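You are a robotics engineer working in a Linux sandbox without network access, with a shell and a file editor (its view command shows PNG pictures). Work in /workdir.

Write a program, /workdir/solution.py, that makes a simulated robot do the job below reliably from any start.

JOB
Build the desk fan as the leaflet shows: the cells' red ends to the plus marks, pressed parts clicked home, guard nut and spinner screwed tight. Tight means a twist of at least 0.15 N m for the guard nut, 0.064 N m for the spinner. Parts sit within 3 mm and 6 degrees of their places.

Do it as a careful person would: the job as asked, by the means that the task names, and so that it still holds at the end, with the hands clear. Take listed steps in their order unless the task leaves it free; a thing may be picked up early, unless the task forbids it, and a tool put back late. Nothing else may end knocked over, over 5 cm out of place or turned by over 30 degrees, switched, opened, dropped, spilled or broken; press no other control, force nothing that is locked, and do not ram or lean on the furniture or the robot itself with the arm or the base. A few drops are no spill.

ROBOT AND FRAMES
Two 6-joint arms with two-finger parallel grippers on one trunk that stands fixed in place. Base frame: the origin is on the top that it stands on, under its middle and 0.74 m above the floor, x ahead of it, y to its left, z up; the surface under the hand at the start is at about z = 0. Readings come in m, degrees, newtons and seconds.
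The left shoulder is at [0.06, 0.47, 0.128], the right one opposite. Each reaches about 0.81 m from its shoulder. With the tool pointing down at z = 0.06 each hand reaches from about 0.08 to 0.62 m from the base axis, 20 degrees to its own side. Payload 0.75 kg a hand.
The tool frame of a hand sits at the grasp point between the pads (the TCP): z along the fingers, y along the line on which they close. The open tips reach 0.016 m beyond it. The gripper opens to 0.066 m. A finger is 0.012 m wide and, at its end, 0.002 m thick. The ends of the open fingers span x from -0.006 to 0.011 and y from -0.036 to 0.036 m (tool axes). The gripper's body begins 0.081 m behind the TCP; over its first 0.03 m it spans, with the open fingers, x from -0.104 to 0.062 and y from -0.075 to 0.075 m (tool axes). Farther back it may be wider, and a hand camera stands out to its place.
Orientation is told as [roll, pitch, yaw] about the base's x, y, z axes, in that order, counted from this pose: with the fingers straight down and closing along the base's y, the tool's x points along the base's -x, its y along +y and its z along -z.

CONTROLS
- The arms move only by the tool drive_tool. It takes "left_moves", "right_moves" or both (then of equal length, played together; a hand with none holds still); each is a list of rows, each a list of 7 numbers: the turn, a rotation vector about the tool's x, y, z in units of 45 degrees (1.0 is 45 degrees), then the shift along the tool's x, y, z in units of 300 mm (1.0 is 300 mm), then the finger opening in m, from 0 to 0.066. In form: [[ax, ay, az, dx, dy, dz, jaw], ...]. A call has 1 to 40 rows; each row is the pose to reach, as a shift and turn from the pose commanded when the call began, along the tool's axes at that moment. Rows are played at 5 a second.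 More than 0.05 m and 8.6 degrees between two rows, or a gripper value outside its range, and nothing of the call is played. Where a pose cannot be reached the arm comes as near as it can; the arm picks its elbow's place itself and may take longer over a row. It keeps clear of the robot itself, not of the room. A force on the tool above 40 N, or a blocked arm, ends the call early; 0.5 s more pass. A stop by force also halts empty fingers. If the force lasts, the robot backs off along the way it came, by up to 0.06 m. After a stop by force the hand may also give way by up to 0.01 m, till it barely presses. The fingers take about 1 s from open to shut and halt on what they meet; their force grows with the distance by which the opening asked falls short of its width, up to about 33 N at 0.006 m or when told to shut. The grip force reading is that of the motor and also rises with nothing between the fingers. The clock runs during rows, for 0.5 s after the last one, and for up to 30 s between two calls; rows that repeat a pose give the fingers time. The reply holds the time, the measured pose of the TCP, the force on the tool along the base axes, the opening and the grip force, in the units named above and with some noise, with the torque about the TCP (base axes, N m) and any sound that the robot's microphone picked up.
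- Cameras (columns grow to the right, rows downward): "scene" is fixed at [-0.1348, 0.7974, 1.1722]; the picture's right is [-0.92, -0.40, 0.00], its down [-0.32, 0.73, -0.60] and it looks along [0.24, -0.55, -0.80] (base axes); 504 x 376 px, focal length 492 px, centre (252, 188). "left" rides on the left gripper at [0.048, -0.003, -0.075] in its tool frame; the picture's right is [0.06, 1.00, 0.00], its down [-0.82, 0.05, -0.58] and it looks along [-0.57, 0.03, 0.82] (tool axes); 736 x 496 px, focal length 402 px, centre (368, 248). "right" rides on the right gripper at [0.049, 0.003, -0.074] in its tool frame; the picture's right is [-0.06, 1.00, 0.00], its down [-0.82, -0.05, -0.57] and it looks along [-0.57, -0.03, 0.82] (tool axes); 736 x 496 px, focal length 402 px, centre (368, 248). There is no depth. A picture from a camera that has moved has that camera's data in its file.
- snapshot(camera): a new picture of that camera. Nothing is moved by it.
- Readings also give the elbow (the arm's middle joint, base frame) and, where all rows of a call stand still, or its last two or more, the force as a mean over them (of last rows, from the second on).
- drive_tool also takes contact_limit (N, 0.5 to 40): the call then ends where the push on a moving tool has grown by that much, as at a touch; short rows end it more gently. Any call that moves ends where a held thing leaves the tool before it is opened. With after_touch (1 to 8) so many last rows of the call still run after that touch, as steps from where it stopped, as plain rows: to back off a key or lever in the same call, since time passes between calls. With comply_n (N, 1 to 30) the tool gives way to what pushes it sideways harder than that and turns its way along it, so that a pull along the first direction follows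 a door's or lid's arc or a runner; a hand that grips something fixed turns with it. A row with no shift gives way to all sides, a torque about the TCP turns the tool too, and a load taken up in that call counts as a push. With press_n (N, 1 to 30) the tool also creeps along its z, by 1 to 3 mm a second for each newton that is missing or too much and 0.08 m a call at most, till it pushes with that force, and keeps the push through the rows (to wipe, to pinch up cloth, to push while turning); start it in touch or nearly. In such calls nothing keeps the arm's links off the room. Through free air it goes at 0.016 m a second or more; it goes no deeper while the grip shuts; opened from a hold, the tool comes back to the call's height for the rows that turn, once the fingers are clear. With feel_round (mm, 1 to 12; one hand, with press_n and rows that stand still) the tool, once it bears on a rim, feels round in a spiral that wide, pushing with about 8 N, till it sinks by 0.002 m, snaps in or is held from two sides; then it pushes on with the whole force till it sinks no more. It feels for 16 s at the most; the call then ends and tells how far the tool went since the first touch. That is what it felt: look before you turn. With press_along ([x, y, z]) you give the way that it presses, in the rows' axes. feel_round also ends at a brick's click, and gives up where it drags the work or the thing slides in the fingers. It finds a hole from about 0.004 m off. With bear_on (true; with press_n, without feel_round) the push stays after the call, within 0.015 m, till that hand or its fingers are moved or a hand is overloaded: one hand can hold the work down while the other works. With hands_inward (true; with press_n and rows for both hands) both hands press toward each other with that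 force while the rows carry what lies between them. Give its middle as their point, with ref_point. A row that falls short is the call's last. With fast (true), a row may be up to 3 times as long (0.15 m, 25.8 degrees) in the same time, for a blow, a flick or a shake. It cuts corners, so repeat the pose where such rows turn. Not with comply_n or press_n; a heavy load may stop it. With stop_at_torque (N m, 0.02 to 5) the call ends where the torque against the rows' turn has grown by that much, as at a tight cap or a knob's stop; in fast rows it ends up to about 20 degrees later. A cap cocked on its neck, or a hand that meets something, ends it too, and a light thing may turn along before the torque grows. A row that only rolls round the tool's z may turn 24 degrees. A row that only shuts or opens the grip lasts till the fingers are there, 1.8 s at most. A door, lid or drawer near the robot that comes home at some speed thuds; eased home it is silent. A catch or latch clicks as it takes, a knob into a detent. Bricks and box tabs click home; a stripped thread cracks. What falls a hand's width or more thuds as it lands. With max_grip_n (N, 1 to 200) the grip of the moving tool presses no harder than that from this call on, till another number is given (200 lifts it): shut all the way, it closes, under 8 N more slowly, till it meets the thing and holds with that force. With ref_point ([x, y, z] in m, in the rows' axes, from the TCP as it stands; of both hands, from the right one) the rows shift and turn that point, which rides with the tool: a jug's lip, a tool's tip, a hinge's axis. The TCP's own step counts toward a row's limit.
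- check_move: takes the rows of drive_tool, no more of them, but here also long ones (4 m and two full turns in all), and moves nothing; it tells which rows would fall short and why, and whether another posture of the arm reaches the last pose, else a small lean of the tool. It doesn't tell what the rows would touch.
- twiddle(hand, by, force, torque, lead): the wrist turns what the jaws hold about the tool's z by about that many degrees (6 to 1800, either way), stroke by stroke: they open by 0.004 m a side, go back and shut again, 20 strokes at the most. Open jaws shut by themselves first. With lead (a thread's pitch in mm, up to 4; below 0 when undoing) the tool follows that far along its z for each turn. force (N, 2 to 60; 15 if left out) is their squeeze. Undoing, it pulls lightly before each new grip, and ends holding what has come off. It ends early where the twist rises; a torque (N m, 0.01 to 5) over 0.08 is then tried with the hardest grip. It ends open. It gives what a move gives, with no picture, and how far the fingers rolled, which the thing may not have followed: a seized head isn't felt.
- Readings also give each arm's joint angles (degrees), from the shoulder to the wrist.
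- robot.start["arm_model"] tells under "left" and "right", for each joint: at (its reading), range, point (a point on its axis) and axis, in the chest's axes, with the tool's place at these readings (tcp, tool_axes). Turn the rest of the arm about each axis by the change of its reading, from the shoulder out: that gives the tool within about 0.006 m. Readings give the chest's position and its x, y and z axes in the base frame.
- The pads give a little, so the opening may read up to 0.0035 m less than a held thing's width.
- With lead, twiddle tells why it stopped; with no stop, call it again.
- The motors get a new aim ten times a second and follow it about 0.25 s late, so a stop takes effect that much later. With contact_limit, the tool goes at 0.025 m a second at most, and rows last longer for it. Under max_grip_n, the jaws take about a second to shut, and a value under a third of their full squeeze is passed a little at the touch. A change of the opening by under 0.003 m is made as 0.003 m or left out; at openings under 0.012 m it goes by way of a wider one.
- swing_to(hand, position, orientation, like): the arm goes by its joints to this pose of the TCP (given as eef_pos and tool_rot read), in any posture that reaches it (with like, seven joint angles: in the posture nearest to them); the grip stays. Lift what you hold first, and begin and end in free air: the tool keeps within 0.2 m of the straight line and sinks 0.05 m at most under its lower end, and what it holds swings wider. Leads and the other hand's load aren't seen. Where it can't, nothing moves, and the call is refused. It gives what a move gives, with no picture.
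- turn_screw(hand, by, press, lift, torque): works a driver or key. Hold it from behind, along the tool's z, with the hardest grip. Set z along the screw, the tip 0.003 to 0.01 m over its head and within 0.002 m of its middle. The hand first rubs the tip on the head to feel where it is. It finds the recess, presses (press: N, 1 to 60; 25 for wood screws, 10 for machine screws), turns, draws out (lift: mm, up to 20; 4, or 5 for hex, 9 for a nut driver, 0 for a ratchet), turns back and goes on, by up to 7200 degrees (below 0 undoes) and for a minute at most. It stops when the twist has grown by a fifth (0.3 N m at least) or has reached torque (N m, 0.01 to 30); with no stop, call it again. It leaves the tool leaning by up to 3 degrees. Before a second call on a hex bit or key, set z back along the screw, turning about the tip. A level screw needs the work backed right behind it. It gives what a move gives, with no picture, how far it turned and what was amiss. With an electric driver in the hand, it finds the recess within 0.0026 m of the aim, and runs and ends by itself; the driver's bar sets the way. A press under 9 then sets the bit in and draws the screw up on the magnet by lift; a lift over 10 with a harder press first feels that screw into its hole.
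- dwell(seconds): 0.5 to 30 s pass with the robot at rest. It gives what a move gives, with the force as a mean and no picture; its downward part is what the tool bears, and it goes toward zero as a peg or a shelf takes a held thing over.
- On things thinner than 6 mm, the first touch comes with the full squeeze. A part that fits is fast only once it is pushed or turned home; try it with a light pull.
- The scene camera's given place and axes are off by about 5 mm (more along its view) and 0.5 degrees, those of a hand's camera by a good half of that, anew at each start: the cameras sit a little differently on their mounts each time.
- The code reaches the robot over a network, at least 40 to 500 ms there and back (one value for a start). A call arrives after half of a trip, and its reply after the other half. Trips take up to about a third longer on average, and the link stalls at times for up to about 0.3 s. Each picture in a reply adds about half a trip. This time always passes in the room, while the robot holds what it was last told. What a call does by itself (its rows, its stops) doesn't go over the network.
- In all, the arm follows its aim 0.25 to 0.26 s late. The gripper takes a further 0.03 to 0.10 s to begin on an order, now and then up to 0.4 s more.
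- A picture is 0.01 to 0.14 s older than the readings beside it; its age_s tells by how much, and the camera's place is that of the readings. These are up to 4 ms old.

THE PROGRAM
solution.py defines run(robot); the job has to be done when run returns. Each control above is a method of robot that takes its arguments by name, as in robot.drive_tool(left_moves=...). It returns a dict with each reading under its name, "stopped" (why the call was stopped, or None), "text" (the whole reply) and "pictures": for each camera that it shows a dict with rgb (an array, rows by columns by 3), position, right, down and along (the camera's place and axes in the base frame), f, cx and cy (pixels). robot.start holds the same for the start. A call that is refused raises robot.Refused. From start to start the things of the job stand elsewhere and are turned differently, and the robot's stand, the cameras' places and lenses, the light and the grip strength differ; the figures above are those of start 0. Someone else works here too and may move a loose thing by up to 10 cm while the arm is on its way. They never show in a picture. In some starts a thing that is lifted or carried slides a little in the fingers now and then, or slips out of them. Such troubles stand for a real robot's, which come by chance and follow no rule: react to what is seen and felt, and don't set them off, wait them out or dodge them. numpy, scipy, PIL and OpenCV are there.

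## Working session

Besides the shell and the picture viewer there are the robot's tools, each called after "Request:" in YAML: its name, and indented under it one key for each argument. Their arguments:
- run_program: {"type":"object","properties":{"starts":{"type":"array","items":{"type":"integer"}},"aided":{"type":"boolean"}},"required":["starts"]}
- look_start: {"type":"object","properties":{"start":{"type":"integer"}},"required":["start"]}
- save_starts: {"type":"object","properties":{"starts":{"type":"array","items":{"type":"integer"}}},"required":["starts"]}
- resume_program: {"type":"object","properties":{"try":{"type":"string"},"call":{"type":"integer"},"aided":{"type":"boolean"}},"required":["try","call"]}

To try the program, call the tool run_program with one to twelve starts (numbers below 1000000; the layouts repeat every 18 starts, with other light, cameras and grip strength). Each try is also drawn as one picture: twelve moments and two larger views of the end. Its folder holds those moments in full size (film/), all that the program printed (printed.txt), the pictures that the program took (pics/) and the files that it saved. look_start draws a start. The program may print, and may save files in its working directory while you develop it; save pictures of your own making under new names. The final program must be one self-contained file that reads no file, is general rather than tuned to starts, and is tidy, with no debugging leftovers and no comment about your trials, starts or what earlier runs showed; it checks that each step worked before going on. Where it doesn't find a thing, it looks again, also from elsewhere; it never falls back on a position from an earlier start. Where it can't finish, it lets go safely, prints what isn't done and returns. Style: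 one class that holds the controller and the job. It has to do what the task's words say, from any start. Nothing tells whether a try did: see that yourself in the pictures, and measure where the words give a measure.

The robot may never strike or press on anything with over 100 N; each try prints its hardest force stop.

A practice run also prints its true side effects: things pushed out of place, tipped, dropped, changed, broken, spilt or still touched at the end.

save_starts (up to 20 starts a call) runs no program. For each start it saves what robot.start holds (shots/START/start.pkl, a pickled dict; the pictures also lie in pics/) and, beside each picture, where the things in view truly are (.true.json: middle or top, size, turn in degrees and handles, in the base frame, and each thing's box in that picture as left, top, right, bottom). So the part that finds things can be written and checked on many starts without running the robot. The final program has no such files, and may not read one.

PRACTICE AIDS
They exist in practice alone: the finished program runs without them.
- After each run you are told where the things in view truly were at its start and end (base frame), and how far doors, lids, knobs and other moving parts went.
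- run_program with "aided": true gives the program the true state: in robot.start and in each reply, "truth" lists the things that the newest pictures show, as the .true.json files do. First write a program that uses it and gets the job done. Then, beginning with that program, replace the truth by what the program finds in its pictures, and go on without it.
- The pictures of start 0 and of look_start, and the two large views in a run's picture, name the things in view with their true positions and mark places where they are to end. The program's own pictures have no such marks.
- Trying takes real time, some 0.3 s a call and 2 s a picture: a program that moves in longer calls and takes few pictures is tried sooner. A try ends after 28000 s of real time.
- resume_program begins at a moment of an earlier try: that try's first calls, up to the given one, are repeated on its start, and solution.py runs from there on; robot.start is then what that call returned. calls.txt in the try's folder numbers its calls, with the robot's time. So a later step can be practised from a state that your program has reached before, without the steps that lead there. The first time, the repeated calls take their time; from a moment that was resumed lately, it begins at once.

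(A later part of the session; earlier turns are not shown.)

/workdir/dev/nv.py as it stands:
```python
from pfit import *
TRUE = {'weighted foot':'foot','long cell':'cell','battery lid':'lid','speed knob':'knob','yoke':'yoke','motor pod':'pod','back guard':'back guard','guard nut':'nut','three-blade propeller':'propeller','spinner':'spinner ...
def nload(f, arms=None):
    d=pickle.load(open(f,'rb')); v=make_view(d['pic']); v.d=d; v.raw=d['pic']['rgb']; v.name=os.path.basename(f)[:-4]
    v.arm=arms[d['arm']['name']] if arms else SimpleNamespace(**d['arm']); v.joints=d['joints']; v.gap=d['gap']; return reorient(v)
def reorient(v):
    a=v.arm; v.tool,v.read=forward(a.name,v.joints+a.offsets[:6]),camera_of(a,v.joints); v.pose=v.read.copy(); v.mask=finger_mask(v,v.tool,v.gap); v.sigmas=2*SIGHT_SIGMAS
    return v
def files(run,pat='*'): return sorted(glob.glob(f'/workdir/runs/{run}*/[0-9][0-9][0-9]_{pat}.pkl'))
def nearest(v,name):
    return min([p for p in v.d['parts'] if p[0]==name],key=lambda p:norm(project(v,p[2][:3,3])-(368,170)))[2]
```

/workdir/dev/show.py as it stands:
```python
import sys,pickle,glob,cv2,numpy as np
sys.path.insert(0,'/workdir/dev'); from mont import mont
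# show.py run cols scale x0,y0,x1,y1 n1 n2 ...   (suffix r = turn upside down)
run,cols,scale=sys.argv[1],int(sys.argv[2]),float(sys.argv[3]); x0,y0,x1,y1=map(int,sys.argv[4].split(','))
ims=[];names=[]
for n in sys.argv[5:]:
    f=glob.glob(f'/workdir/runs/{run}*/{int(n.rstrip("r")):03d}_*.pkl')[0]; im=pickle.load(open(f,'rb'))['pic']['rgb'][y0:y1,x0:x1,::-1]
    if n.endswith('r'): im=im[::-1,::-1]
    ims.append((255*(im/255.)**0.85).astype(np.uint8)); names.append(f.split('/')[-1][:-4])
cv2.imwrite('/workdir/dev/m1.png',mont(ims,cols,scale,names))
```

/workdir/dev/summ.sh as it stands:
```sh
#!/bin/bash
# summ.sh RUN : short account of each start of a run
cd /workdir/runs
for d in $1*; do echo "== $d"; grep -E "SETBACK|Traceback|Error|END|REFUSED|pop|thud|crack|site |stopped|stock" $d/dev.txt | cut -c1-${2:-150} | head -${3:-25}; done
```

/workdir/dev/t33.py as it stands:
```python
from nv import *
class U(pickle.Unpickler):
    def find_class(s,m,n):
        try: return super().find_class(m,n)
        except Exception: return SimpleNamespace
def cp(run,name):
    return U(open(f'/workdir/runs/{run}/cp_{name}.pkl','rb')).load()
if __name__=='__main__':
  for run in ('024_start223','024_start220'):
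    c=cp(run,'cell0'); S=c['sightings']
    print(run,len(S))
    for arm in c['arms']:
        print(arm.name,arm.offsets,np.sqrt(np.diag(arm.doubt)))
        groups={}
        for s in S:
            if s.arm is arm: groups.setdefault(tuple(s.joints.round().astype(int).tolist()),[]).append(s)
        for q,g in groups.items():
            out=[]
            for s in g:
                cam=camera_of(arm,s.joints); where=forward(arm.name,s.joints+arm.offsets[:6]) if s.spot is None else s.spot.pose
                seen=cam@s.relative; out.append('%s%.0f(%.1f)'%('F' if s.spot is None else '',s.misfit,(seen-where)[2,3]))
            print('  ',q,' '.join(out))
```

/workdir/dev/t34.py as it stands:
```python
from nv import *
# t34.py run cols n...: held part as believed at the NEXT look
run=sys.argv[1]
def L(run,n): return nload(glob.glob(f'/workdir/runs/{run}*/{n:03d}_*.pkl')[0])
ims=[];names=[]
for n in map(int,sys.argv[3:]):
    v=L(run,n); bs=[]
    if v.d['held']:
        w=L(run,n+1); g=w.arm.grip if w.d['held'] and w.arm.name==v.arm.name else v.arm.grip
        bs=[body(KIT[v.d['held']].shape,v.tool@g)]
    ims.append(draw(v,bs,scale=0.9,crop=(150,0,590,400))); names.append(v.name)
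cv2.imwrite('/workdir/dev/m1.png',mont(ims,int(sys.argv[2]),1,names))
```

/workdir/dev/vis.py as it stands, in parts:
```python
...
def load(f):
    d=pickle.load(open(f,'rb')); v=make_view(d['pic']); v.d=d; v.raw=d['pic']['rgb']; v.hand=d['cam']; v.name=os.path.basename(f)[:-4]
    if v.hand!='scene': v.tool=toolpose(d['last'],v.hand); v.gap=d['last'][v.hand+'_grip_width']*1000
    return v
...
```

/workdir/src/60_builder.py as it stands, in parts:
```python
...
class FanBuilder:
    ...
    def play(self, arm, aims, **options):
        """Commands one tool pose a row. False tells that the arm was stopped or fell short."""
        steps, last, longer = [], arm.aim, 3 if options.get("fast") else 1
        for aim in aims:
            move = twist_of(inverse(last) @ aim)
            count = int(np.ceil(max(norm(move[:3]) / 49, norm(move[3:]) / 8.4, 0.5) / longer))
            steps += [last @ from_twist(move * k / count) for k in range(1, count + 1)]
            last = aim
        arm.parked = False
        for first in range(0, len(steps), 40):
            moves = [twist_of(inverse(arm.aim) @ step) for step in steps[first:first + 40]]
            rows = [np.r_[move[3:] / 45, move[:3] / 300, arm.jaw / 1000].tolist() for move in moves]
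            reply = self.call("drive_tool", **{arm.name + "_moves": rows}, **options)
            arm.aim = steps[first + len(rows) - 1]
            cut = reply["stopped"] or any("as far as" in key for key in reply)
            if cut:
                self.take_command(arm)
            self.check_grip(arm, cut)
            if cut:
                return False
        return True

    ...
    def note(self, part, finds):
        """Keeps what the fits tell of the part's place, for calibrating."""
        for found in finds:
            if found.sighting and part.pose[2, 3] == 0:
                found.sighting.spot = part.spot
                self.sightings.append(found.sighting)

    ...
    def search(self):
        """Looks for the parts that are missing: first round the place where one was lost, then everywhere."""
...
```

View /workdir/dev/m1.png

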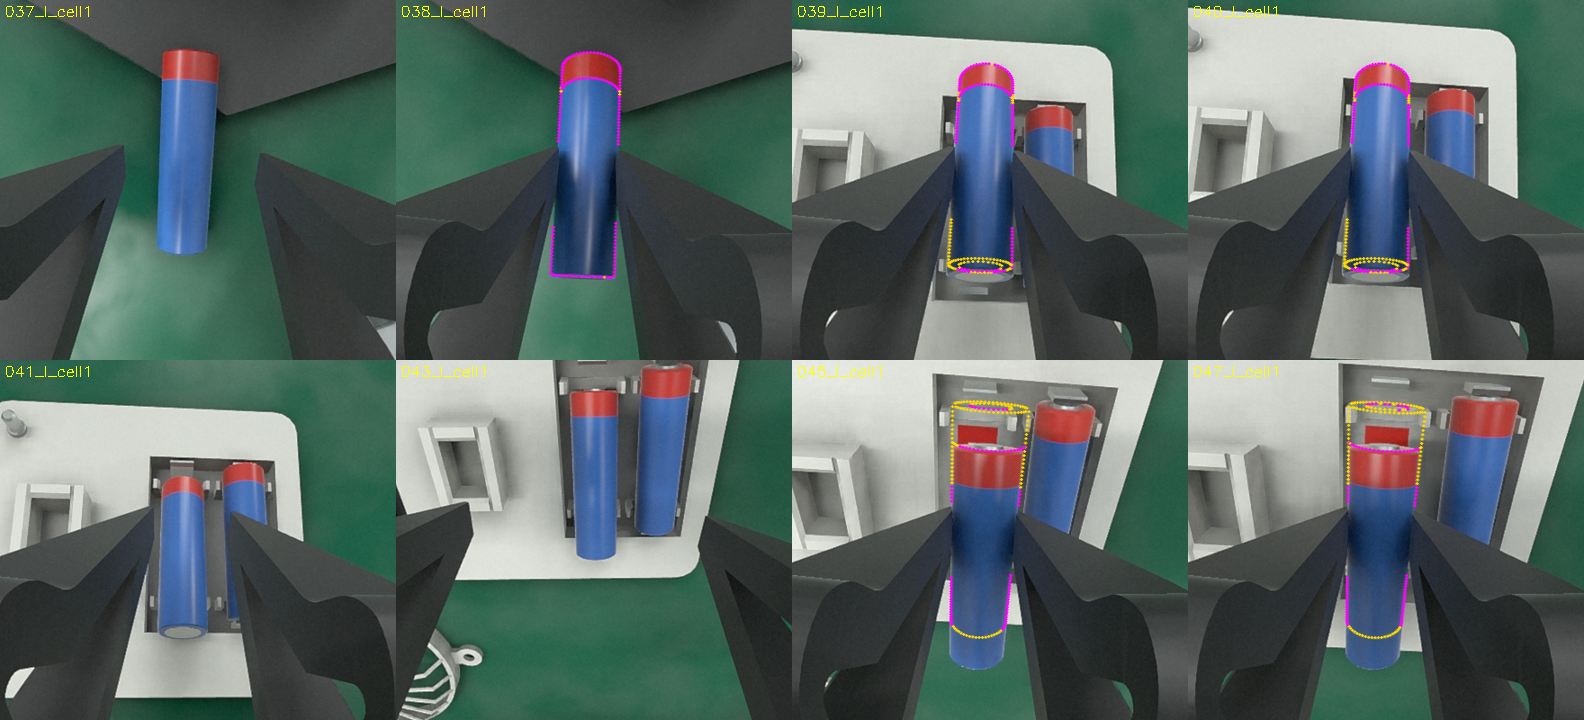

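```bash
cd /workdir; cat > dev/heldstat.py <<'E'
import sys,glob,re
for d in sorted(glob.glob('/workdir/runs/%s*'%sys.argv[1])):
    out=[];cur=None
    for l in open(d+'/dev.txt'):
        m=re.search(r'choose (\D+) \[.*lean (\d+)',l)
        if m: out.append('\n  %-11s L%s'%(m[1],m[2]))
        m=re.search(r'held ([\d.]+) (\d+) \[(.*)\]',l)
        if m:
            v=list(map(float,m[3].split())); big=max(map(abs,v[:3]))>1.5 or max(map(abs,v[3:]))>2
            out.append(m[1]+('[%.1f %.1f|%.0f %.0f %.0f]'%(v[0],v[2],v[3],v[4],v[5]) if big else ''))
        m=re.search(r'push . (\d+) \[(.*?)\] F',l)
        if m: cur=m
        if "'heard'" in l: out.append('<'+l.split("'heard': '")[1].split("'")[0]+'>')
        if 'SETBACK' in l: out.append('!!'+l.split('SETBACK')[1].strip()[-22:])
    print(d.split('/')[-1],' '.join(out))
E
for s in 219 220 223 224; do python dev/heldstat.py 024_start$s; done | cut -c1-150
```

```text
024_start219 
  spinner     L0 0.86[1.8 0.1|-0 0 0] 0.83 
  foot        L0 0.97 0.93 
  cell        L0 0.88 0.76 0.77 <snap> 
  cell        L10 !!ll is not where it was 
  cell        L10 0.87 0.78 0.86 <snap> 
  lid         L0 1.00 1.00 0.94 <snap> 
  knob        L0 0.78 0.80 0.76 <snap> 
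  yoke        L0 0.73 0.70 0.68 <snap> 
  pod         L0 0.83 0.81 0.80 <snap> 
  back guard  L0 0.86 0.94 0.90 
  nut         L0 0.73 0.86[-0.1 5.2|0 -0 0] 0.85 
  propeller   L0 0.96 0.93 0.93 
  spinner     L0 0.83 0.88 0.91 
  front guard L0 0.86[0.7 2.1|-0 -0 -0] 0.86 0.85 
  clip        L0 0.85 0.80 0.77 
  clip        L0 0.81 0.71 0.69 <snap> <snap, pop> <snap> 
  cap         L0 0.77[-0.4 1.7|-0 -0 0] 0.74 0.71 <snap>
024_start220 
  cell        L0 0.87 0.88 
  foot        L0 0.91[-0.1 1.6|-0 -0 0] 0.93 
  cell        L0 0.88[0.3 1.9|-0 1 -0] 0.75 0.74 <snap> 
  cell        L0 0.85 0.75 0.74 !!the cell sits askew 
  cell        L0 0.78[0.6 -1.7|0 2 0] 0.74 0.71 <snap> 
  lid         L0 0.97[0.1 1.6|-0 0 0] 0.96 0.90 <snap> 
  knob        L0 0.77[-0.8 1.7|0 0 0] 0.68 0.70 <snap> 
  yoke        L0 0.80 0.82 0.77 <snap> 
  pod         L0 0.81 0.86 0.85 <snap> 
  back guard  L0 0.88 0.88 0.88 
  nut         L0 0.94 0.95 0.91 
  propeller   L0 0.99 0.96 0.95 
  spinner     L0 0.90 0.88 0.87 
  front guard L0 0.88 0.84 0.85 
  clip        L0 0.79 0.78 0.78 
  clip        L0 0.79 0.72 0.72 <snap> <snap> <pop> <snap> 
  cap         L0 0.84 0.76 0.76 <snap>
024_start223 
  cap         L0 0.75[0.3 2.2|0 0 -0] 0.69 
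  knob        L0 0.75[-1.1 1.8|0 0 -0] 0.78 
  foot        L0 0.89[-0.8 2.0|-0 0 -0] 0.95[0.0 3.2|1 0 -0] 
  cell        L0 !!ped out of the fingers 
  cell        L0 !!ped out of the fingers 
  cell        L0 !!ped out of the fingers 
  cell        L0 0.82[-0.2 3.2|-0 -0 -0] 0.69 0.70 <snap> 
  cell        L0 0.75 0.75 0.67 <snap> 
  lid         L0 1.00 0.96 0.94 <snap> 
  knob        L0 0.78[-1.6 1.6|-0 0 -0] 0.73 0.71 <snap> 
  yoke        L0 0.66 0.74 0.66 <snap> 
  pod         L0 0.82 0.81 0.80 <snap> 
  back guard  L0 0.85 0.88 0.88 
  nut         L0 0.88 0.83 0.81 
  propeller   L0 0.90[-0.5 -1.7|-0 -1 0] 0.92 0.92 
  spinner     L0 0.81[-2.0 1.7|0 -0 -0] 0.86 0.85 
  front guard L0 0.85 0.84 0.85 
  clip        L0 0.81 0.75 0.76 
  clip        L10 0.90 0.88 0.91 <snap> <pop> <snap> <pop> <snap> <snap> 
  cap         L0 !!ap is not where it was 
  cap         L0 !!ap is not where it was 
  cap         L0 !!ap is not where it was 
  cap         L0 !!ap is not where it was 
  cap         L0 !!ap is not where it was 
  cap         L0 !!ap is not where it was 
  cap         L0 !!ap is not where it was 
  cap         L0 !!ap is not where it was
024_start224 
  cell        L0 0.85 0.85 
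  foot        L0 0.86 0.89 
  cell        L0 0.86 0.84 0.83 <snap> 
  cell        L20 0.97[-2.4 3.6|0 -24 -0] !!was held up on its way 0.74[-1.4 5.7|0 -10 -0] 0.76 !!the cell sits askew 
  cell        L0 0.42[-0.4 -2.1|-0 -3 0] 0.42 0.43 !!the cell sits askew 
  cell        L0 0.74[-10.0 -1.2|1 -4 1] 0.91[-1.5 0.0|-0 -6 -0] 0.87 <snap> 
  lid         L0 !!id is not where it was 
  lid         L0 1.00 0.98 0.97 <snap> 
  knob        L0 0.79 0.69 0.74 <snap> 
  yoke        L0 0.81 0.83 0.79 <snap> 
  pod         L0 0.83 0.84 0.81 <snap> 
  back guard  L0 0.85 0.88 0.89 
  nut         L0 0.88 0.91 0.88 
  propeller   L0 0.94 0.92 0.92 
  spinner     L0 0.88 0.91 0.90 
  front guard L0 0.84 0.87 0.87 
  clip        L0 0.81 0.70 0.81 
  clip        L0 0.84 0.72 0.76 <snap> <snap> 
  cap         L20 0.87 0.93 0.91 <snap>
```

```bash
cd /workdir; for s in 219 220 223; do echo == $s; awk '/press \[.clip/,/===== cap0/' runs/024_start$s/dev.txt | sed -E 's/^\[[0-9]+ t[0-9]+ r[0-9]+ p[0-9]+\] +//; s/drive_tool //; s/ +/ /g' | grep -v "^fan" | cut -c1-90 | awk '{printf "%s | ", $0; if (NR%2==0) print ""}'; echo; done
```

```text
== 219
press ['clip', 'clip'] 2 | push r 3 [ 0.8 -1.2 0.6] F [ 0. -0. 6.]  | 
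push l 4.0 [-0.1 2.1 -0.8] F [-1. 6. 5.]  | push r 3 [ 0.5 -1.2 0.6] F [-0. -0. 8.]  | 
push l 5.5 [-0.4 2.1 -1.3] F [ 0. -2. 12.]  | push r 3 [ 0.4 -1.1 0.7] F [1. 0. 8.]  | 
push l 7.0 [-0.6 1.9 -1.8] F [ 1. -9. 18.]  | push r 3.5 [ 0.3 -1.1 0.7] F [ 2. 2. 11.]  | 
push l 8.5 [-0.6 2. -1.9] F [-1. -3. 16.]  | push r 5.0 [ 0.3 -1.2 0.5] F [ 2. 3. 11.]  | 
push l 10.0 [-0.5 2.2 -2. ] F [ 1. -9. 20.]  | push r 6.5 [ 0.3 -1.3 0.4] F [ 8. 13. 18.]  | 
push l 11.5 [-0.5 2.3 -2.1] F [ 1. -9. 21.]  | push r 8.0 [ 0.1 -1.8 0.5] F [ 0. -0. 10.]  | 
push l 13.0 [-0.8 2.3 -2. ] F [ 2. -4. 18.]  | push l 3 [-0.6 2. -1.8] F [-1. 6. 7.]  | 
push r 4.0 [ 0.1 -2.3 0.3] F [-4. -7. 6.]  | push l 3 [-0.4 1.5 -2.1] F [-2. 5. 6.]  | 
push r 5.5 [ 0.5 -2.2 0. ] F [ 6. 10. 19.]  | push l 3 [-0.1 1.3 -1.8] F [-1. 5. 7.]  | 
push r 7.0 [ 0.4 -2.3 -0. ] F [ 6. 9. 19.]  | push l 3.5 [-0.2 1.3 -2. ] F [ 1. -1. 10.]  | 
push r 8.5 [-0.1 -2.7 0. ] F [-3. -3. 12.]  |  #880 {'heard': 'snap'} | 
push l 5.0 [-0.4 1.1 -2.3] F [ 3. -8. 17.]  | push r 10.0 [-0.3 -2.7 0.1] F [ 2. 3. 16.]  | 
push r 3 [-0.2 -2.3 0.4] F [ 3. 5. 14.]  | push l 4.0 [-0.4 1.5 -2.1] F [ 1. 1. 10.]  | 
push r 3 [-0.1 -2.4 0.3] F [ 0. 0. 11.]  | push l 6.17 [-0.5 1.6 -2.3] F [-0. 3. 11.]  | 
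push r 3.33 [-0.2 -2.4 0.4] F [-0. 1. 11.]  | push l 8.33 [-0.5 1.7 -2.3] F [-0. 2. 12.]  | 
push r 5.5 [-0.2 -2.5 0.4] F [ 4. 5. 17.]  | push l 10.5 [-0.6 1.9 -2.3] F [ 1. 0. 13.]  | 
push r 7.67 [-0.4 -2.6 0.3] F [-1. -3. 10.]  | push l 12.67 [-0.6 1.9 -2.4] F [ 1. -7. 21.]  | 
push r 9.83 [-0.5 -2.6 0.3] F [ 1. 1. 16.]  | push l 14.83 [-0.4 2.5 -2.4] F [ 1. -9. 21.]  | 
push r 12.0 [-0.5 -2.8 0.1] F [ 7. 11. 23.]  | push l 17.0 [-0.4 2.7 -2.4] F [ 2. -9. 21.]  | 
push l 3 [-0.6 2.4 -2.1] F [-0. 1. 10.]  | push r 4.0 [-0.7 -3.2 0.3] F [-3. -7. 7.]  | 
push l 3 [-0.5 2.3 -2.1] F [-0. 3. 10.]  | push r 6.17 [-0.4 -3.3 0. ] F [-1. -3. 12.]  | 
push l 3.33 [-0.3 2.2 -2. ] F [ 0. -1. 12.]  | push r 8.33 [-0.5 -3.5 -0. ] F [ 0. -1. 13.]  | 
push l 5.5 [-0.4 2.1 -2.1] F [ 1. -6. 17.]  | push r 10.5 [-0.6 -3.5 -0.1] F [ 2. 2. 16.]  | 
push l 7.67 [-0.4 2.3 -2.1] F [-0. -1. 15.]  | push r 12.67 [-0.6 -3.6 -0.2] F [ 8. 12. 25.]  | 
push l 9.83 [-0.5 2.5 -2.2] F [ 1. -5. 19.]  | push r 14.83 [-0.7 -3.7 -0.2] F [ 2. 4. 19.]  | 
push l 12.0 [-0.6 2.7 -2.3] F [ 4. -11. 25.]  | push r 17.0 [-0.7 -3.9 -0.6] F [ 4. 8. 24.]  | 
 #914 {'heard': 'snap, pop'} |  #915 {'heard': 'snap'} | 
pressed 0 | truth foot [0.235, 0.035] 178.0 [('clip', 77, 33, 137, -120), ('clip', -77, 33, 137, -150) | 
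===== cap0 | 
== 220
press ['clip', 'clip'] 2 | push l 3 [-1.4 1. -1.9] F [-3. 9. 3.]  | 
push r 4.0 [ 0.1 -2.2 0.8] F [-0. -3. 6.]  | push l 3 [-1.7 0.9 -1.9] F [ 4. -6. 12.]  | 
push r 5.5 [ 0. -2.2 0.6] F [ 2. 8. 15.]  | push l 3 [-1.8 0.7 -2. ] F [ 5. -8. 14.]  | 
push r 7.0 [-0.1 -2.3 0.5] F [ 3. 4. 13.]  | push l 3.5 [-1.8 0.7 -2.1] F [ 5. -8. 15.]  | 
push r 8.5 [-0.2 -2.4 0.4] F [ 2. 3. 13.]  | push l 5.0 [-1.9 0.8 -2.3] F [ 5. -9. 17.]  | 
push r 10.0 [-0.3 -2.5 0.3] F [ 1. 6. 14.]  | push l 6.5 [-2.2 0.8 -2.2] F [ 6. -10. 18.]  | 
push r 11.5 [-0.3 -2.7 0.1] F [ 1. 7. 16.]  | push l 8.0 [-2.2 1. -2.2] F [ 7. -13. 19.]  | 
push r 13.0 [-0.3 -2.9 0. ] F [ 4. 10. 19.]  | push r 3 [-0.5 -3.1 0.2] F [-2. -7. 5.]  | 
push l 4.0 [-2.1 1.2 -2.4] F [0. 1. 8.]  | push r 3 [-0.5 -2.9 0.3] F [-1. -7. 6.]  | 
push l 5.5 [-2.2 1.2 -2.4] F [-1. 3. 8.]  | push r 3 [-0.4 -2.8 0.4] F [-1. -6. 8.]  | 
push l 7.0 [-2.2 1.3 -2.4] F [-0. 2. 10.]  | push r 3.5 [-0.4 -2.8 0.3] F [ 0. 2. 12.]  | 
push l 8.5 [-2.2 1.3 -2.5] F [-0. 3. 11.]  | push r 5.0 [-0.5 -2.9 0. ] F [ 1. 5. 13.]  | 
 #948 {'heard': 'snap'} | push l 10.0 [-2.1 1.4 -2.7] F [ 5. -9. 18.]  | 
push l 3 [-2.4 1.2 -2.2] F [ 2. -4. 12.]  | push r 4.0 [-0.5 -3.3 -0.2] F [ 1. -3. 8.]  | 
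push l 3 [-2.3 1.3 -2.3] F [ 2. -5. 12.]  | push r 6.17 [-0.5 -3.1 -0.3] F [-0. 2. 13.]  | 
push l 3.33 [-2.4 1.2 -2.2] F [ 2. -2. 12.]  | push r 8.33 [-0.5 -3.3 -0.4] F [ 3. 6. 19.]  | 
push l 5.5 [-2.5 1.4 -2.2] F [-5. 7. 7.]  | push r 10.5 [-0.6 -3.5 -0.4] F [-0. -1. 14.]  | 
push l 7.67 [-2.4 1.4 -2.4] F [ 6. -11. 19.]  | push r 12.67 [-0.6 -3.6 -0.5] F [ 2. 9. 22.]  | 
push l 9.83 [-2.5 1.5 -2.4] F [ 4. -6. 17.]  | push r 14.83 [-0.6 -3.7 -0.5] F [ 1. 5. 20.]  | 
push l 12.0 [-3.2 2.8 -2.3] F [-1. 3. 13.]  | push r 17.0 [-0.7 -3.9 -0.6] F [ 3. 11. 26.]  | 
push r 3 [-0.5 -3.6 -0.1] F [-2. -6. 8.]  | push l 4.0 [-3.1 2.8 -2.1] F [-1. 2. 11.]  | 
push r 3 [-0.4 -3.4 -0.1] F [-2. -5. 8.]  | push l 6.17 [-3. 2.8 -2.4] F [-4. 8. 9.]  | 
push r 3.33 [-0.3 -3.3 0. ] F [ 0. -0. 11.]  | push l 8.33 [-2.9 2.8 -2.5] F [-3. 6. 12.]  | 
push r 5.5 [-0.4 -3.2 -0.2] F [ 2. 7. 19.]  | push l 10.5 [-3.1 3. -2.5] F [ 5. -10. 20.]  | 
push r 7.67 [-0.5 -3.6 -0.2] F [ 0. -3. 12.]  | push l 12.67 [-3. 3.1 -2.7] F [ 6. -10. 22.]  | 
push r 9.83 [-0.5 -3.7 -0.2] F [ 1. 3. 16.]  | push l 14.83 [-3.1 3.2 -2.8] F [ 5. -8. 21.]  | 
 #979 {'heard': 'snap'} | push r 12.0 [-0.6 -3.8 -0.4] F [ 2. 7. 21.]  | 
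push l 17.0 [-2.9 3.5 -2.9] F [ 9. -12. 26.]  |  #981 {'heard': 'pop'} | 
 #982 {'heard': 'snap'} | pressed 0 | 
truth foot [0.241, 0.031] 179.0 [('clip', 76, 33, 137, 13), ('clip', -77, 32, 137, 1)] | ===== cap0 | 

== 223
press ['clip', 'clip'] 2 | push r 3 [-1.1 -1.7 -0. ] F [-2. -4. 4.]  | 
push l 4.0 [ 0.1 2.4 -3.1] F [ 1. -2. 8.]  | push r 3 [-1.1 -1.9 -0.1] F [1. 3. 8.]  | 
 #934 {'heard': 'snap'} | push l 5.5 [-0.3 2.8 -4.9] F [ 1. -7. 17.]  | 
push l 3 [-0.3 3. -4.7] F [-2. 8. 7.]  | push r 4.0 [-1. -2.3 -0.3] F [ 2. 2. 11.]  | 
push l 3 [-0.2 2.8 -4.6] F [-1. 7. 7.]  | push r 5.5 [-0.9 -2.3 -0.4] F [-2. -2. 8.]  | 
push l 3 [-0.2 2.7 -4.5] F [-2. 6. 8.]  | push r 7.0 [-1.1 -2.3 -0.5] F [ 0. -0. 10.]  | 
push l 3.5 [-0.2 2.7 -4.6] F [-0. -2. 12.]  | push r 8.5 [-1.1 -2.5 -0.6] F [-1. -2. 10.]  | 
push l 5.0 [-0.2 2.5 -4.6] F [-1. 2. 11.]  | push r 10.0 [-1. -2.6 -0.7] F [ 9. 12. 21.]  | 
push l 6.5 [-0.2 2.7 -4.6] F [-1. 2. 12.]  | push r 11.5 [-1.2 -2.8 -0.9] F [ 8. 14. 22.]  | 
push l 8.0 [-0.2 2.8 -4.6] F [ 2. -3. 15.]  | push r 13.0 [-1.3 -2.7 -1.1] F [ 7. 10. 20.]  | 
push r 3 [-1.9 -3.8 -1.1] F [ 0. -3. 11.]  | push l 4.0 [-0.5 3. -4.2] F [ 0. -1. 14.]  | 
push r 3 [-2.1 -3.7 -1. ] F [-1. -3. 12.]  | push l 6.17 [-0.5 3.2 -4.3] F [-0. 4. 12.]  | 
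push r 3.33 [-2.2 -3.7 -1. ] F [ 3. 4. 16.]  | push l 8.33 [-0.5 3.2 -4.4] F [ 1. -6. 17.]  | 
push r 5.5 [-2.2 -3.7 -1. ] F [-2. -2. 13.]  | push l 10.5 [-0.6 3.5 -4.6] F [ 1. -6. 22.]  | 
push r 7.67 [-2.2 -4. -1. ] F [ 4. 8. 20.]  | push l 12.67 [-0.6 3.7 -4.6] F [ 1. -8. 21.]  | 
push r 9.83 [-2.3 -4.3 -1. ] F [-3. -6. 12.]  | push l 14.83 [-0.7 3.9 -4.7] F [ 2. -6. 21.]  | 
push r 12.0 [-2.1 -4.3 -0.9] F [-2. -2. 14.]  | push l 17.0 [-0.7 4.5 -4.8] F [ 2. -12. 24.]  | 
push l 3 [-0.7 4. -4.2] F [-1. 2. 12.]  | push r 4.0 [-2. -4.3 -0.9] F [-2. -1. 11.]  | 
push l 3 [-0.6 3.8 -4.5] F [ 0. 2. 12.]  | push r 6.17 [-1.8 -4.2 -1.1] F [-0. -2. 14.]  | 
push l 3.33 [-0.5 3.8 -4.6] F [ 1. 1. 13.]  | push r 8.33 [-1.7 -4.2 -1.2] F [ 5. 7. 20.]  | 
push l 5.5 [-0.6 3.8 -4.6] F [-0. -3. 15.]  | push r 10.5 [-1.9 -4.5 -1.2] F [ 5. 6. 19.]  | 
push l 7.67 [-0.6 4. -4.7] F [ 0. -1. 17.]  | push r 12.67 [-1.9 -4.6 -1.3] F [ 5. 8. 22.]  | 
push l 9.83 [-0.6 4.2 -4.7] F [-1. 1. 16.]  | push r 14.83 [-2. -4.7 -1.3] F [ 2. 2. 19.]  | 
push l 12.0 [-0.8 4.4 -4.6] F [ 2. -7. 22.]  | push r 17.0 [-2.1 -4.8 -1.4] F [ 8. 12. 27.]  | 
 #983 {'heard': 'pop'} |  #984 {'heard': 'snap'} | 
 #985 {'heard': 'pop'} | push r 3 [-2.6 -3.3 -1.4] F [ 1. 2. 12.]  | 
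push l 4.0 [-0.3 5. -4.5] F [ 0. -1. 16.]  | push r 3 [-2.4 -3.6 -1.5] F [-1. -2. 13.]  | 
push l 6.83 [-0.3 4.6 -4.6] F [ 0. 3. 14.]  | push r 4.67 [-2.5 -3.8 -1.5] F [-3. -2. 11.]  | 
push l 9.67 [-0.4 5.1 -4.7] F [-0. 8. 13.]  |  #991 {'heard': 'snap'} | 
push r 7.5 [-2.4 -3.5 -1.5] F [ 4. 7. 18.]  | push l 12.5 [-0.5 5.5 -5. ] F [ 0. 1. 20.]  | 
push r 10.33 [-2.5 -3.8 -1.4] F [ 5. 9. 19.]  | push l 15.33 [-0.7 5.6 -4.9] F [ 1. -3. 23.]  | 
push r 13.17 [-2.6 -5. -1.4] F [-3. -3. 16.]  | push l 18.17 [-0.7 5.6 -5. ] F [ 2. -6. 28.]  | 
push r 16.0 [-2.8 -5.6 -1.7] F [ 5. 7. 26.]  |  #998 {'stopped': 'stopped in row 5 (left hand): the force on the tool passed its limit at | 
push l 21.0 [-1.2 5.9 -4.4] F [-1. 1. 5.]  | push l 3 [-4.5 4.8 -7. ] F [-5. 4. 10.]  | 
push r 4.0 [-0.8 0.2 18.7] F [-2. -2. -6.]  | push l 3 [-4.1 4.2 -7.1] F [-5. 4. 10.]  | 
push r 6.83 [-0.5 -1.4 26.7] F [-3. -4. -6.]  | push l 4.67 [-4.9 4. -7.5] F [-1. -4. 15.]  | 
push r 9.67 [-1.6 -3.8 29.2] F [-3. -4. -6.]  | push l 7.5 [-5.6 4.2 -8.1] F [-4. -0. 15.]  | 
push r 12.5 [-2.7 -4.9 33.6] F [ 1. 3. -0.]  | push l 10.33 [-7.4 5.4 -9.3] F [-4. -1. 18.]  | 
push r 15.33 [-3.8 -6.2 35. ] F [-3. -5. -2.]  | push l 13.17 [-14.9 6.8 -16.4] F [-8. 1. 18.]  | 
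push r 18.17 [-5.2 -8.4 34.5] F [ -8. -13. -7.]  | push l 16.0 [-20.4 7.9 -23.8] F [-13. -1. 23.]  | 
push r 21.0 [-4.9 -8.4 33.2] F [-0. -1. 3.]  | pressed 1 | 
press ['front guard'] 1 | push l 4.0 [-0.1 1.1 -0.9] F [ 5. -12. 15.]  | 
push l 8.5 [-0. 1.5 -1.1] F [ 3. -8. 16.]  | push l 13.0 [-0.1 1.7 -1.2] F [-2. 2. 14.]  | 
 #1041 {'heard': 'snap'} | push l 17.5 [-0.3 2.2 -2.2] F [ 5. -12. 19.]  | 
pressed 0 | truth foot [0.248, 0.037] 179.0 [('clip', -77, 34, 137, 23), ('clip', 77, 31, 137, -175)] | 
===== cap0 | 
```

```bash
cd /workdir
python dev/show.py 024_start222 3 0.62 0,0,736,496 1 2 3 4 5 6
```

```text
(no output)
```

View /workdir/dev/m1.png

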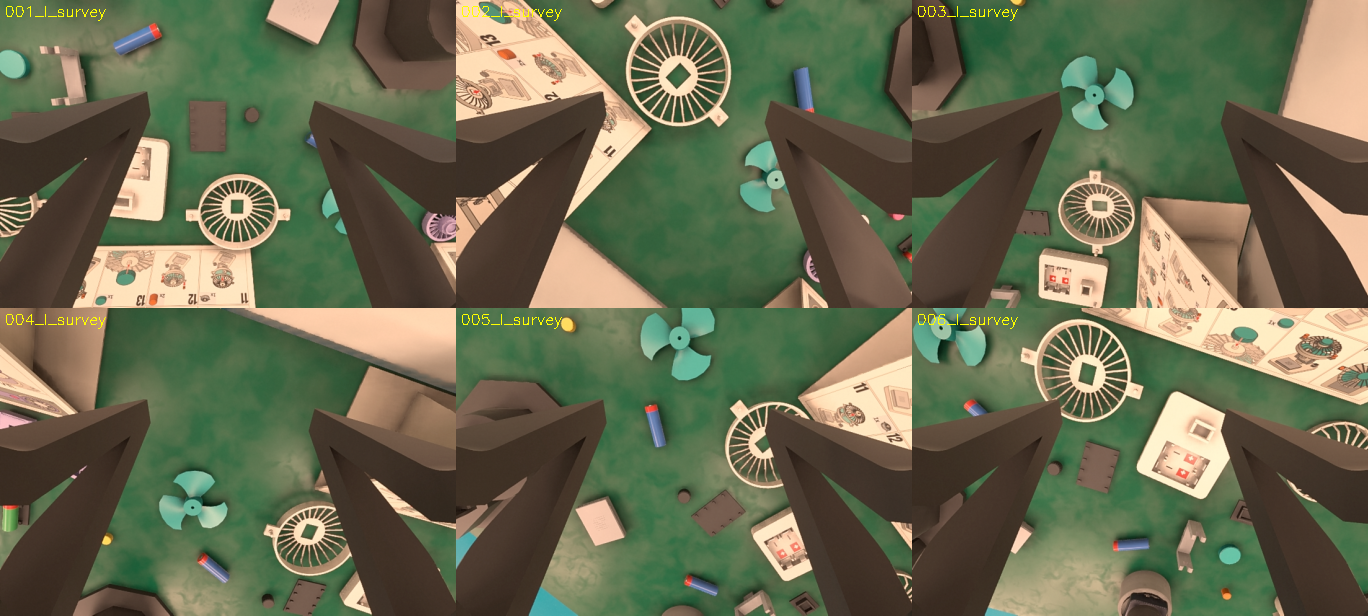

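```bash
cd /workdir; cat dev/det4.py
```

```text
from det import *
ims=[];names=[]
for d in sorted(glob.glob('../runs/021_*'))[int(sys.argv[1])::2]:
    s,views,T=setup(d); t0=time.time()
    for v in views[:2]+views[6:8]: s.sight_fingers(v)
    calibrate(s.arms,s.sightings); [s.orient(v) for v in views]; sig=[]
    for N in (['foot'],['back guard','front guard','propeller'],['pod','yoke','lid','cell','cap'],['nut','spinner','knob','clip']):
        s.take_stock(views,N); sig.append(max(v.sigmas[3:].max() for v in views))
    E=np.array([err(p,T) for p in s.parts]); 
    bare=np.zeros(GRID.shape[:2],bool); cov=bare.copy()
    for v in views: b,c=read_mat(v,s.parts); bare|=b; cov|=c
    L=[t['centre'] for t in T if 'desk fan leaf' in t['name']]
    print(d[-3:],'%.0fs'%(time.time()-t0),np.array(sig),'missing',s.missing(KIT),'mean',E[:,:2].mean(0),'bad',[(p.name,e.round().tolist()) for p,e in zip(s.parts,E) if norm(e[:2]-np.median(E[:,:2],0))>15 or abs(e[2])>3],'misfit %.0f'%max(x.misfit for x in s.sightings),'leaf',np.array(find_leaflet(cov&~bare)),[np.array([c[0]*1000-96.5,c[1]*1000-210,c[1]*1000+210]) for c in L])
    for a in s.arms:
        out=[]
        for x,y in ((250,0),(300,300),(520,300)):
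            t=shift(x,y*(1 if a.name=='left' else -1),25)@DOWN; q=solve(a.name,t); J=joint_twists(a.name,q,t); out.append(np.sqrt(np.diag(J@a.doubt[:6,:6]@J.T))[2:5])
        if d[-1] in '14': print('   ',a.name,np.array(out).ravel(),a.offsets)
    im=np.zeros(bare.shape+(3,),np.uint8); im[cov]=255; im[bare]=(0,110,0); ims.append(im[::-1,::-1]); names.append(d[-3:])
cv2.imwrite('m%d.png'%(1+int(sys.argv[1])),mont(ims,3,1.0,names))
```

```bash
cd /workdir; cat > dev/t35.py <<'E'
from nv import *
def lg(c): c=np.log(np.asarray(c,float)+12); return np.array([c[0]-c[1],c[2]-c[1]])
for d in sorted(glob.glob('../runs/02[14]_*')):
  for side,fs in (('l',files(d[8:],'l_survey')[:6]),('r',files(d[8:],'r_survey')[:6])):
    F=[];M=[];W=[];C=[]
    for f in fs:
        v=nload(f); core=cv2.erode(v.mask,np.ones((41,41)))>0; core[400:]=False
        F.append(np.median(v.image[core],0))
        im=v.image; g=(im[...,1]>1.15*im[...,0])&(im[...,1]>1.15*im[...,2])&(v.mask==0); M.append(np.median(im[g],0))
        for t in v.d['truth']:
            if t['name'] in ('centre cap','three-blade propeller','battery lid'):
                x0,y0,x1,y1=t['box'] if 'box' in t else (0,0,0,0)
    F=np.array(F);M=np.array(M)
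    print(d[-3:],side,'finger',np.median(F,0).round(),lg(np.median(F,0)),np.std([lg(x) for x in F],0),'mat',np.median(M,0).round(),lg(np.median(M,0)))
E
cd dev; OMP_NUM_THREADS=1 python t35.py | awk 'NR%2==1 || NR>24'; python -c "
import pickle;d=pickle.load(open('/workdir/runs/024_start222/001_l_survey.pkl','rb'));print(d['truth'][0])"
```

```text
100 l finger [31. 34. 34.] [-0.07 -0.01] [0.01 0.01] mat [35. 86. 67.] [-0.74 -0.22]
101 l finger [36. 36. 36.] [-0.01 -0.02] [0.01 0.01] mat [43. 94. 71.] [-0.66 -0.25]
102 l finger [27. 28. 25.] [-0.02 -0.08] [0.02 0.01] mat [33. 74. 53.] [-0.64 -0.28]
103 l finger [35. 37. 36.] [-0.04 -0.02] [0.01 0.01] mat [39. 89. 68.] [-0.68 -0.23]
104 l finger [35. 35. 31.] [ 0.   -0.09] [0.01 0.01] mat [37. 76. 53.] [-0.6 -0.3]
106 l finger [42. 43. 38.] [-0.01 -0.09] [0.01 0.01] mat [ 52. 110.  77.] [-0.65 -0.31]
107 l finger [37. 39. 35.] [-0.03 -0.06] [0.01 0.01] mat [43. 98. 70.] [-0.69 -0.29]
108 l finger [38. 38. 33.] [-0.01 -0.11] [0.01 0.01] mat [43. 89. 61.] [-0.61 -0.32]
111 l finger [35. 34. 31.] [ 0.02 -0.06] [0.01 0.01] mat [40. 83. 60.] [-0.61 -0.28]
113 l finger [25. 24. 21.] [ 0.02 -0.1 ] [0.01 0.01] mat [29. 62. 41.] [-0.59 -0.33]
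114 l finger [41. 43. 41.] [-0.03 -0.04] [0.01 0.01] mat [ 50. 110.  82.] [-0.67 -0.25]
115 l finger [30. 33. 31.] [-0.06 -0.05] [0.01 0.01] mat [34. 82. 61.] [-0.71 -0.26]
216 l finger [39. 38. 35.] [ 0.02 -0.06] [0.01 0.01] mat [48. 95. 69.] [-0.58 -0.28]
216 r finger [41. 45. 41.] [-0.07 -0.07] [0.01 0.  ] mat [ 51. 113.  81.] [-0.69 -0.3 ]
217 l finger [36. 37. 32.] [-0.02 -0.1 ] [0.01 0.01] mat [40. 84. 58.] [-0.63 -0.32]
217 r finger [31. 32. 28.] [-0.02 -0.1 ] [0.01 0.01] mat [39. 82. 57.] [-0.62 -0.31]
219 l finger [35. 35. 31.] [-0.01 -0.08] [0.01 0.01] mat [36. 79. 55.] [-0.64 -0.31]
219 r finger [31. 33. 30.] [-0.05 -0.08] [0. 0.] mat [36. 81. 57.] [-0.65 -0.29]
220 l finger [44. 46. 42.] [-0.05 -0.07] [0.01 0.01] mat [ 45. 102.  73.] [-0.7  -0.29]
220 r finger [46. 47. 43.] [-0.01 -0.08] [0. 0.] mat [ 56. 117.  84.] [-0.64 -0.29]
221 l finger [44. 44. 39.] [ 0.   -0.09] [0.01 0.01] mat [ 52. 106.  74.] [-0.62 -0.32]
221 r finger [52. 55. 50.] [-0.06 -0.08] [0.01 0.01] mat [ 64. 134.  96.] [-0.66 -0.31]
222 l finger [54. 40. 30.] [ 0.23 -0.21] [0.01 0.01] mat [58. 95. 58.] [-0.42 -0.43]
222 r finger [34. 34. 31.] [-0.   -0.07] [0.   0.01] mat [41. 85. 62.] [-0.6  -0.27]
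223 l finger [42. 43. 39.] [-0.02 -0.07] [0.01 0.01] mat [43. 94. 67.] [-0.66 -0.29]
223 r finger [30. 32. 29.] [-0.03 -0.07] [0. 0.] mat [35. 80. 57.] [-0.66 -0.28]
224 l finger [32. 35. 33.] [-0.06 -0.04] [0.01 0.  ] mat [35. 80. 59.] [-0.68 -0.25]
224 r finger [33. 36. 33.] [-0.05 -0.06] [0.   0.01] mat [41. 92. 67.] [-0.68 -0.28]
230 l finger [34. 34. 30.] [-0.01 -0.1 ] [0.02 0.01] mat [35. 75. 52.] [-0.63 -0.31]
230 r finger [36. 36. 31.] [-0.01 -0.11] [0.01 0.01] mat [43. 90. 62.] [-0.62 -0.32]
{'name': 'weighted foot', 'centre': [0.307, 0.025, 0.017], 'size': [0.124, 0.136, 0.034], 'yaw': -97.0, 'tilt': 0, 'foot_top_z': [0.0, 0.034]}
```

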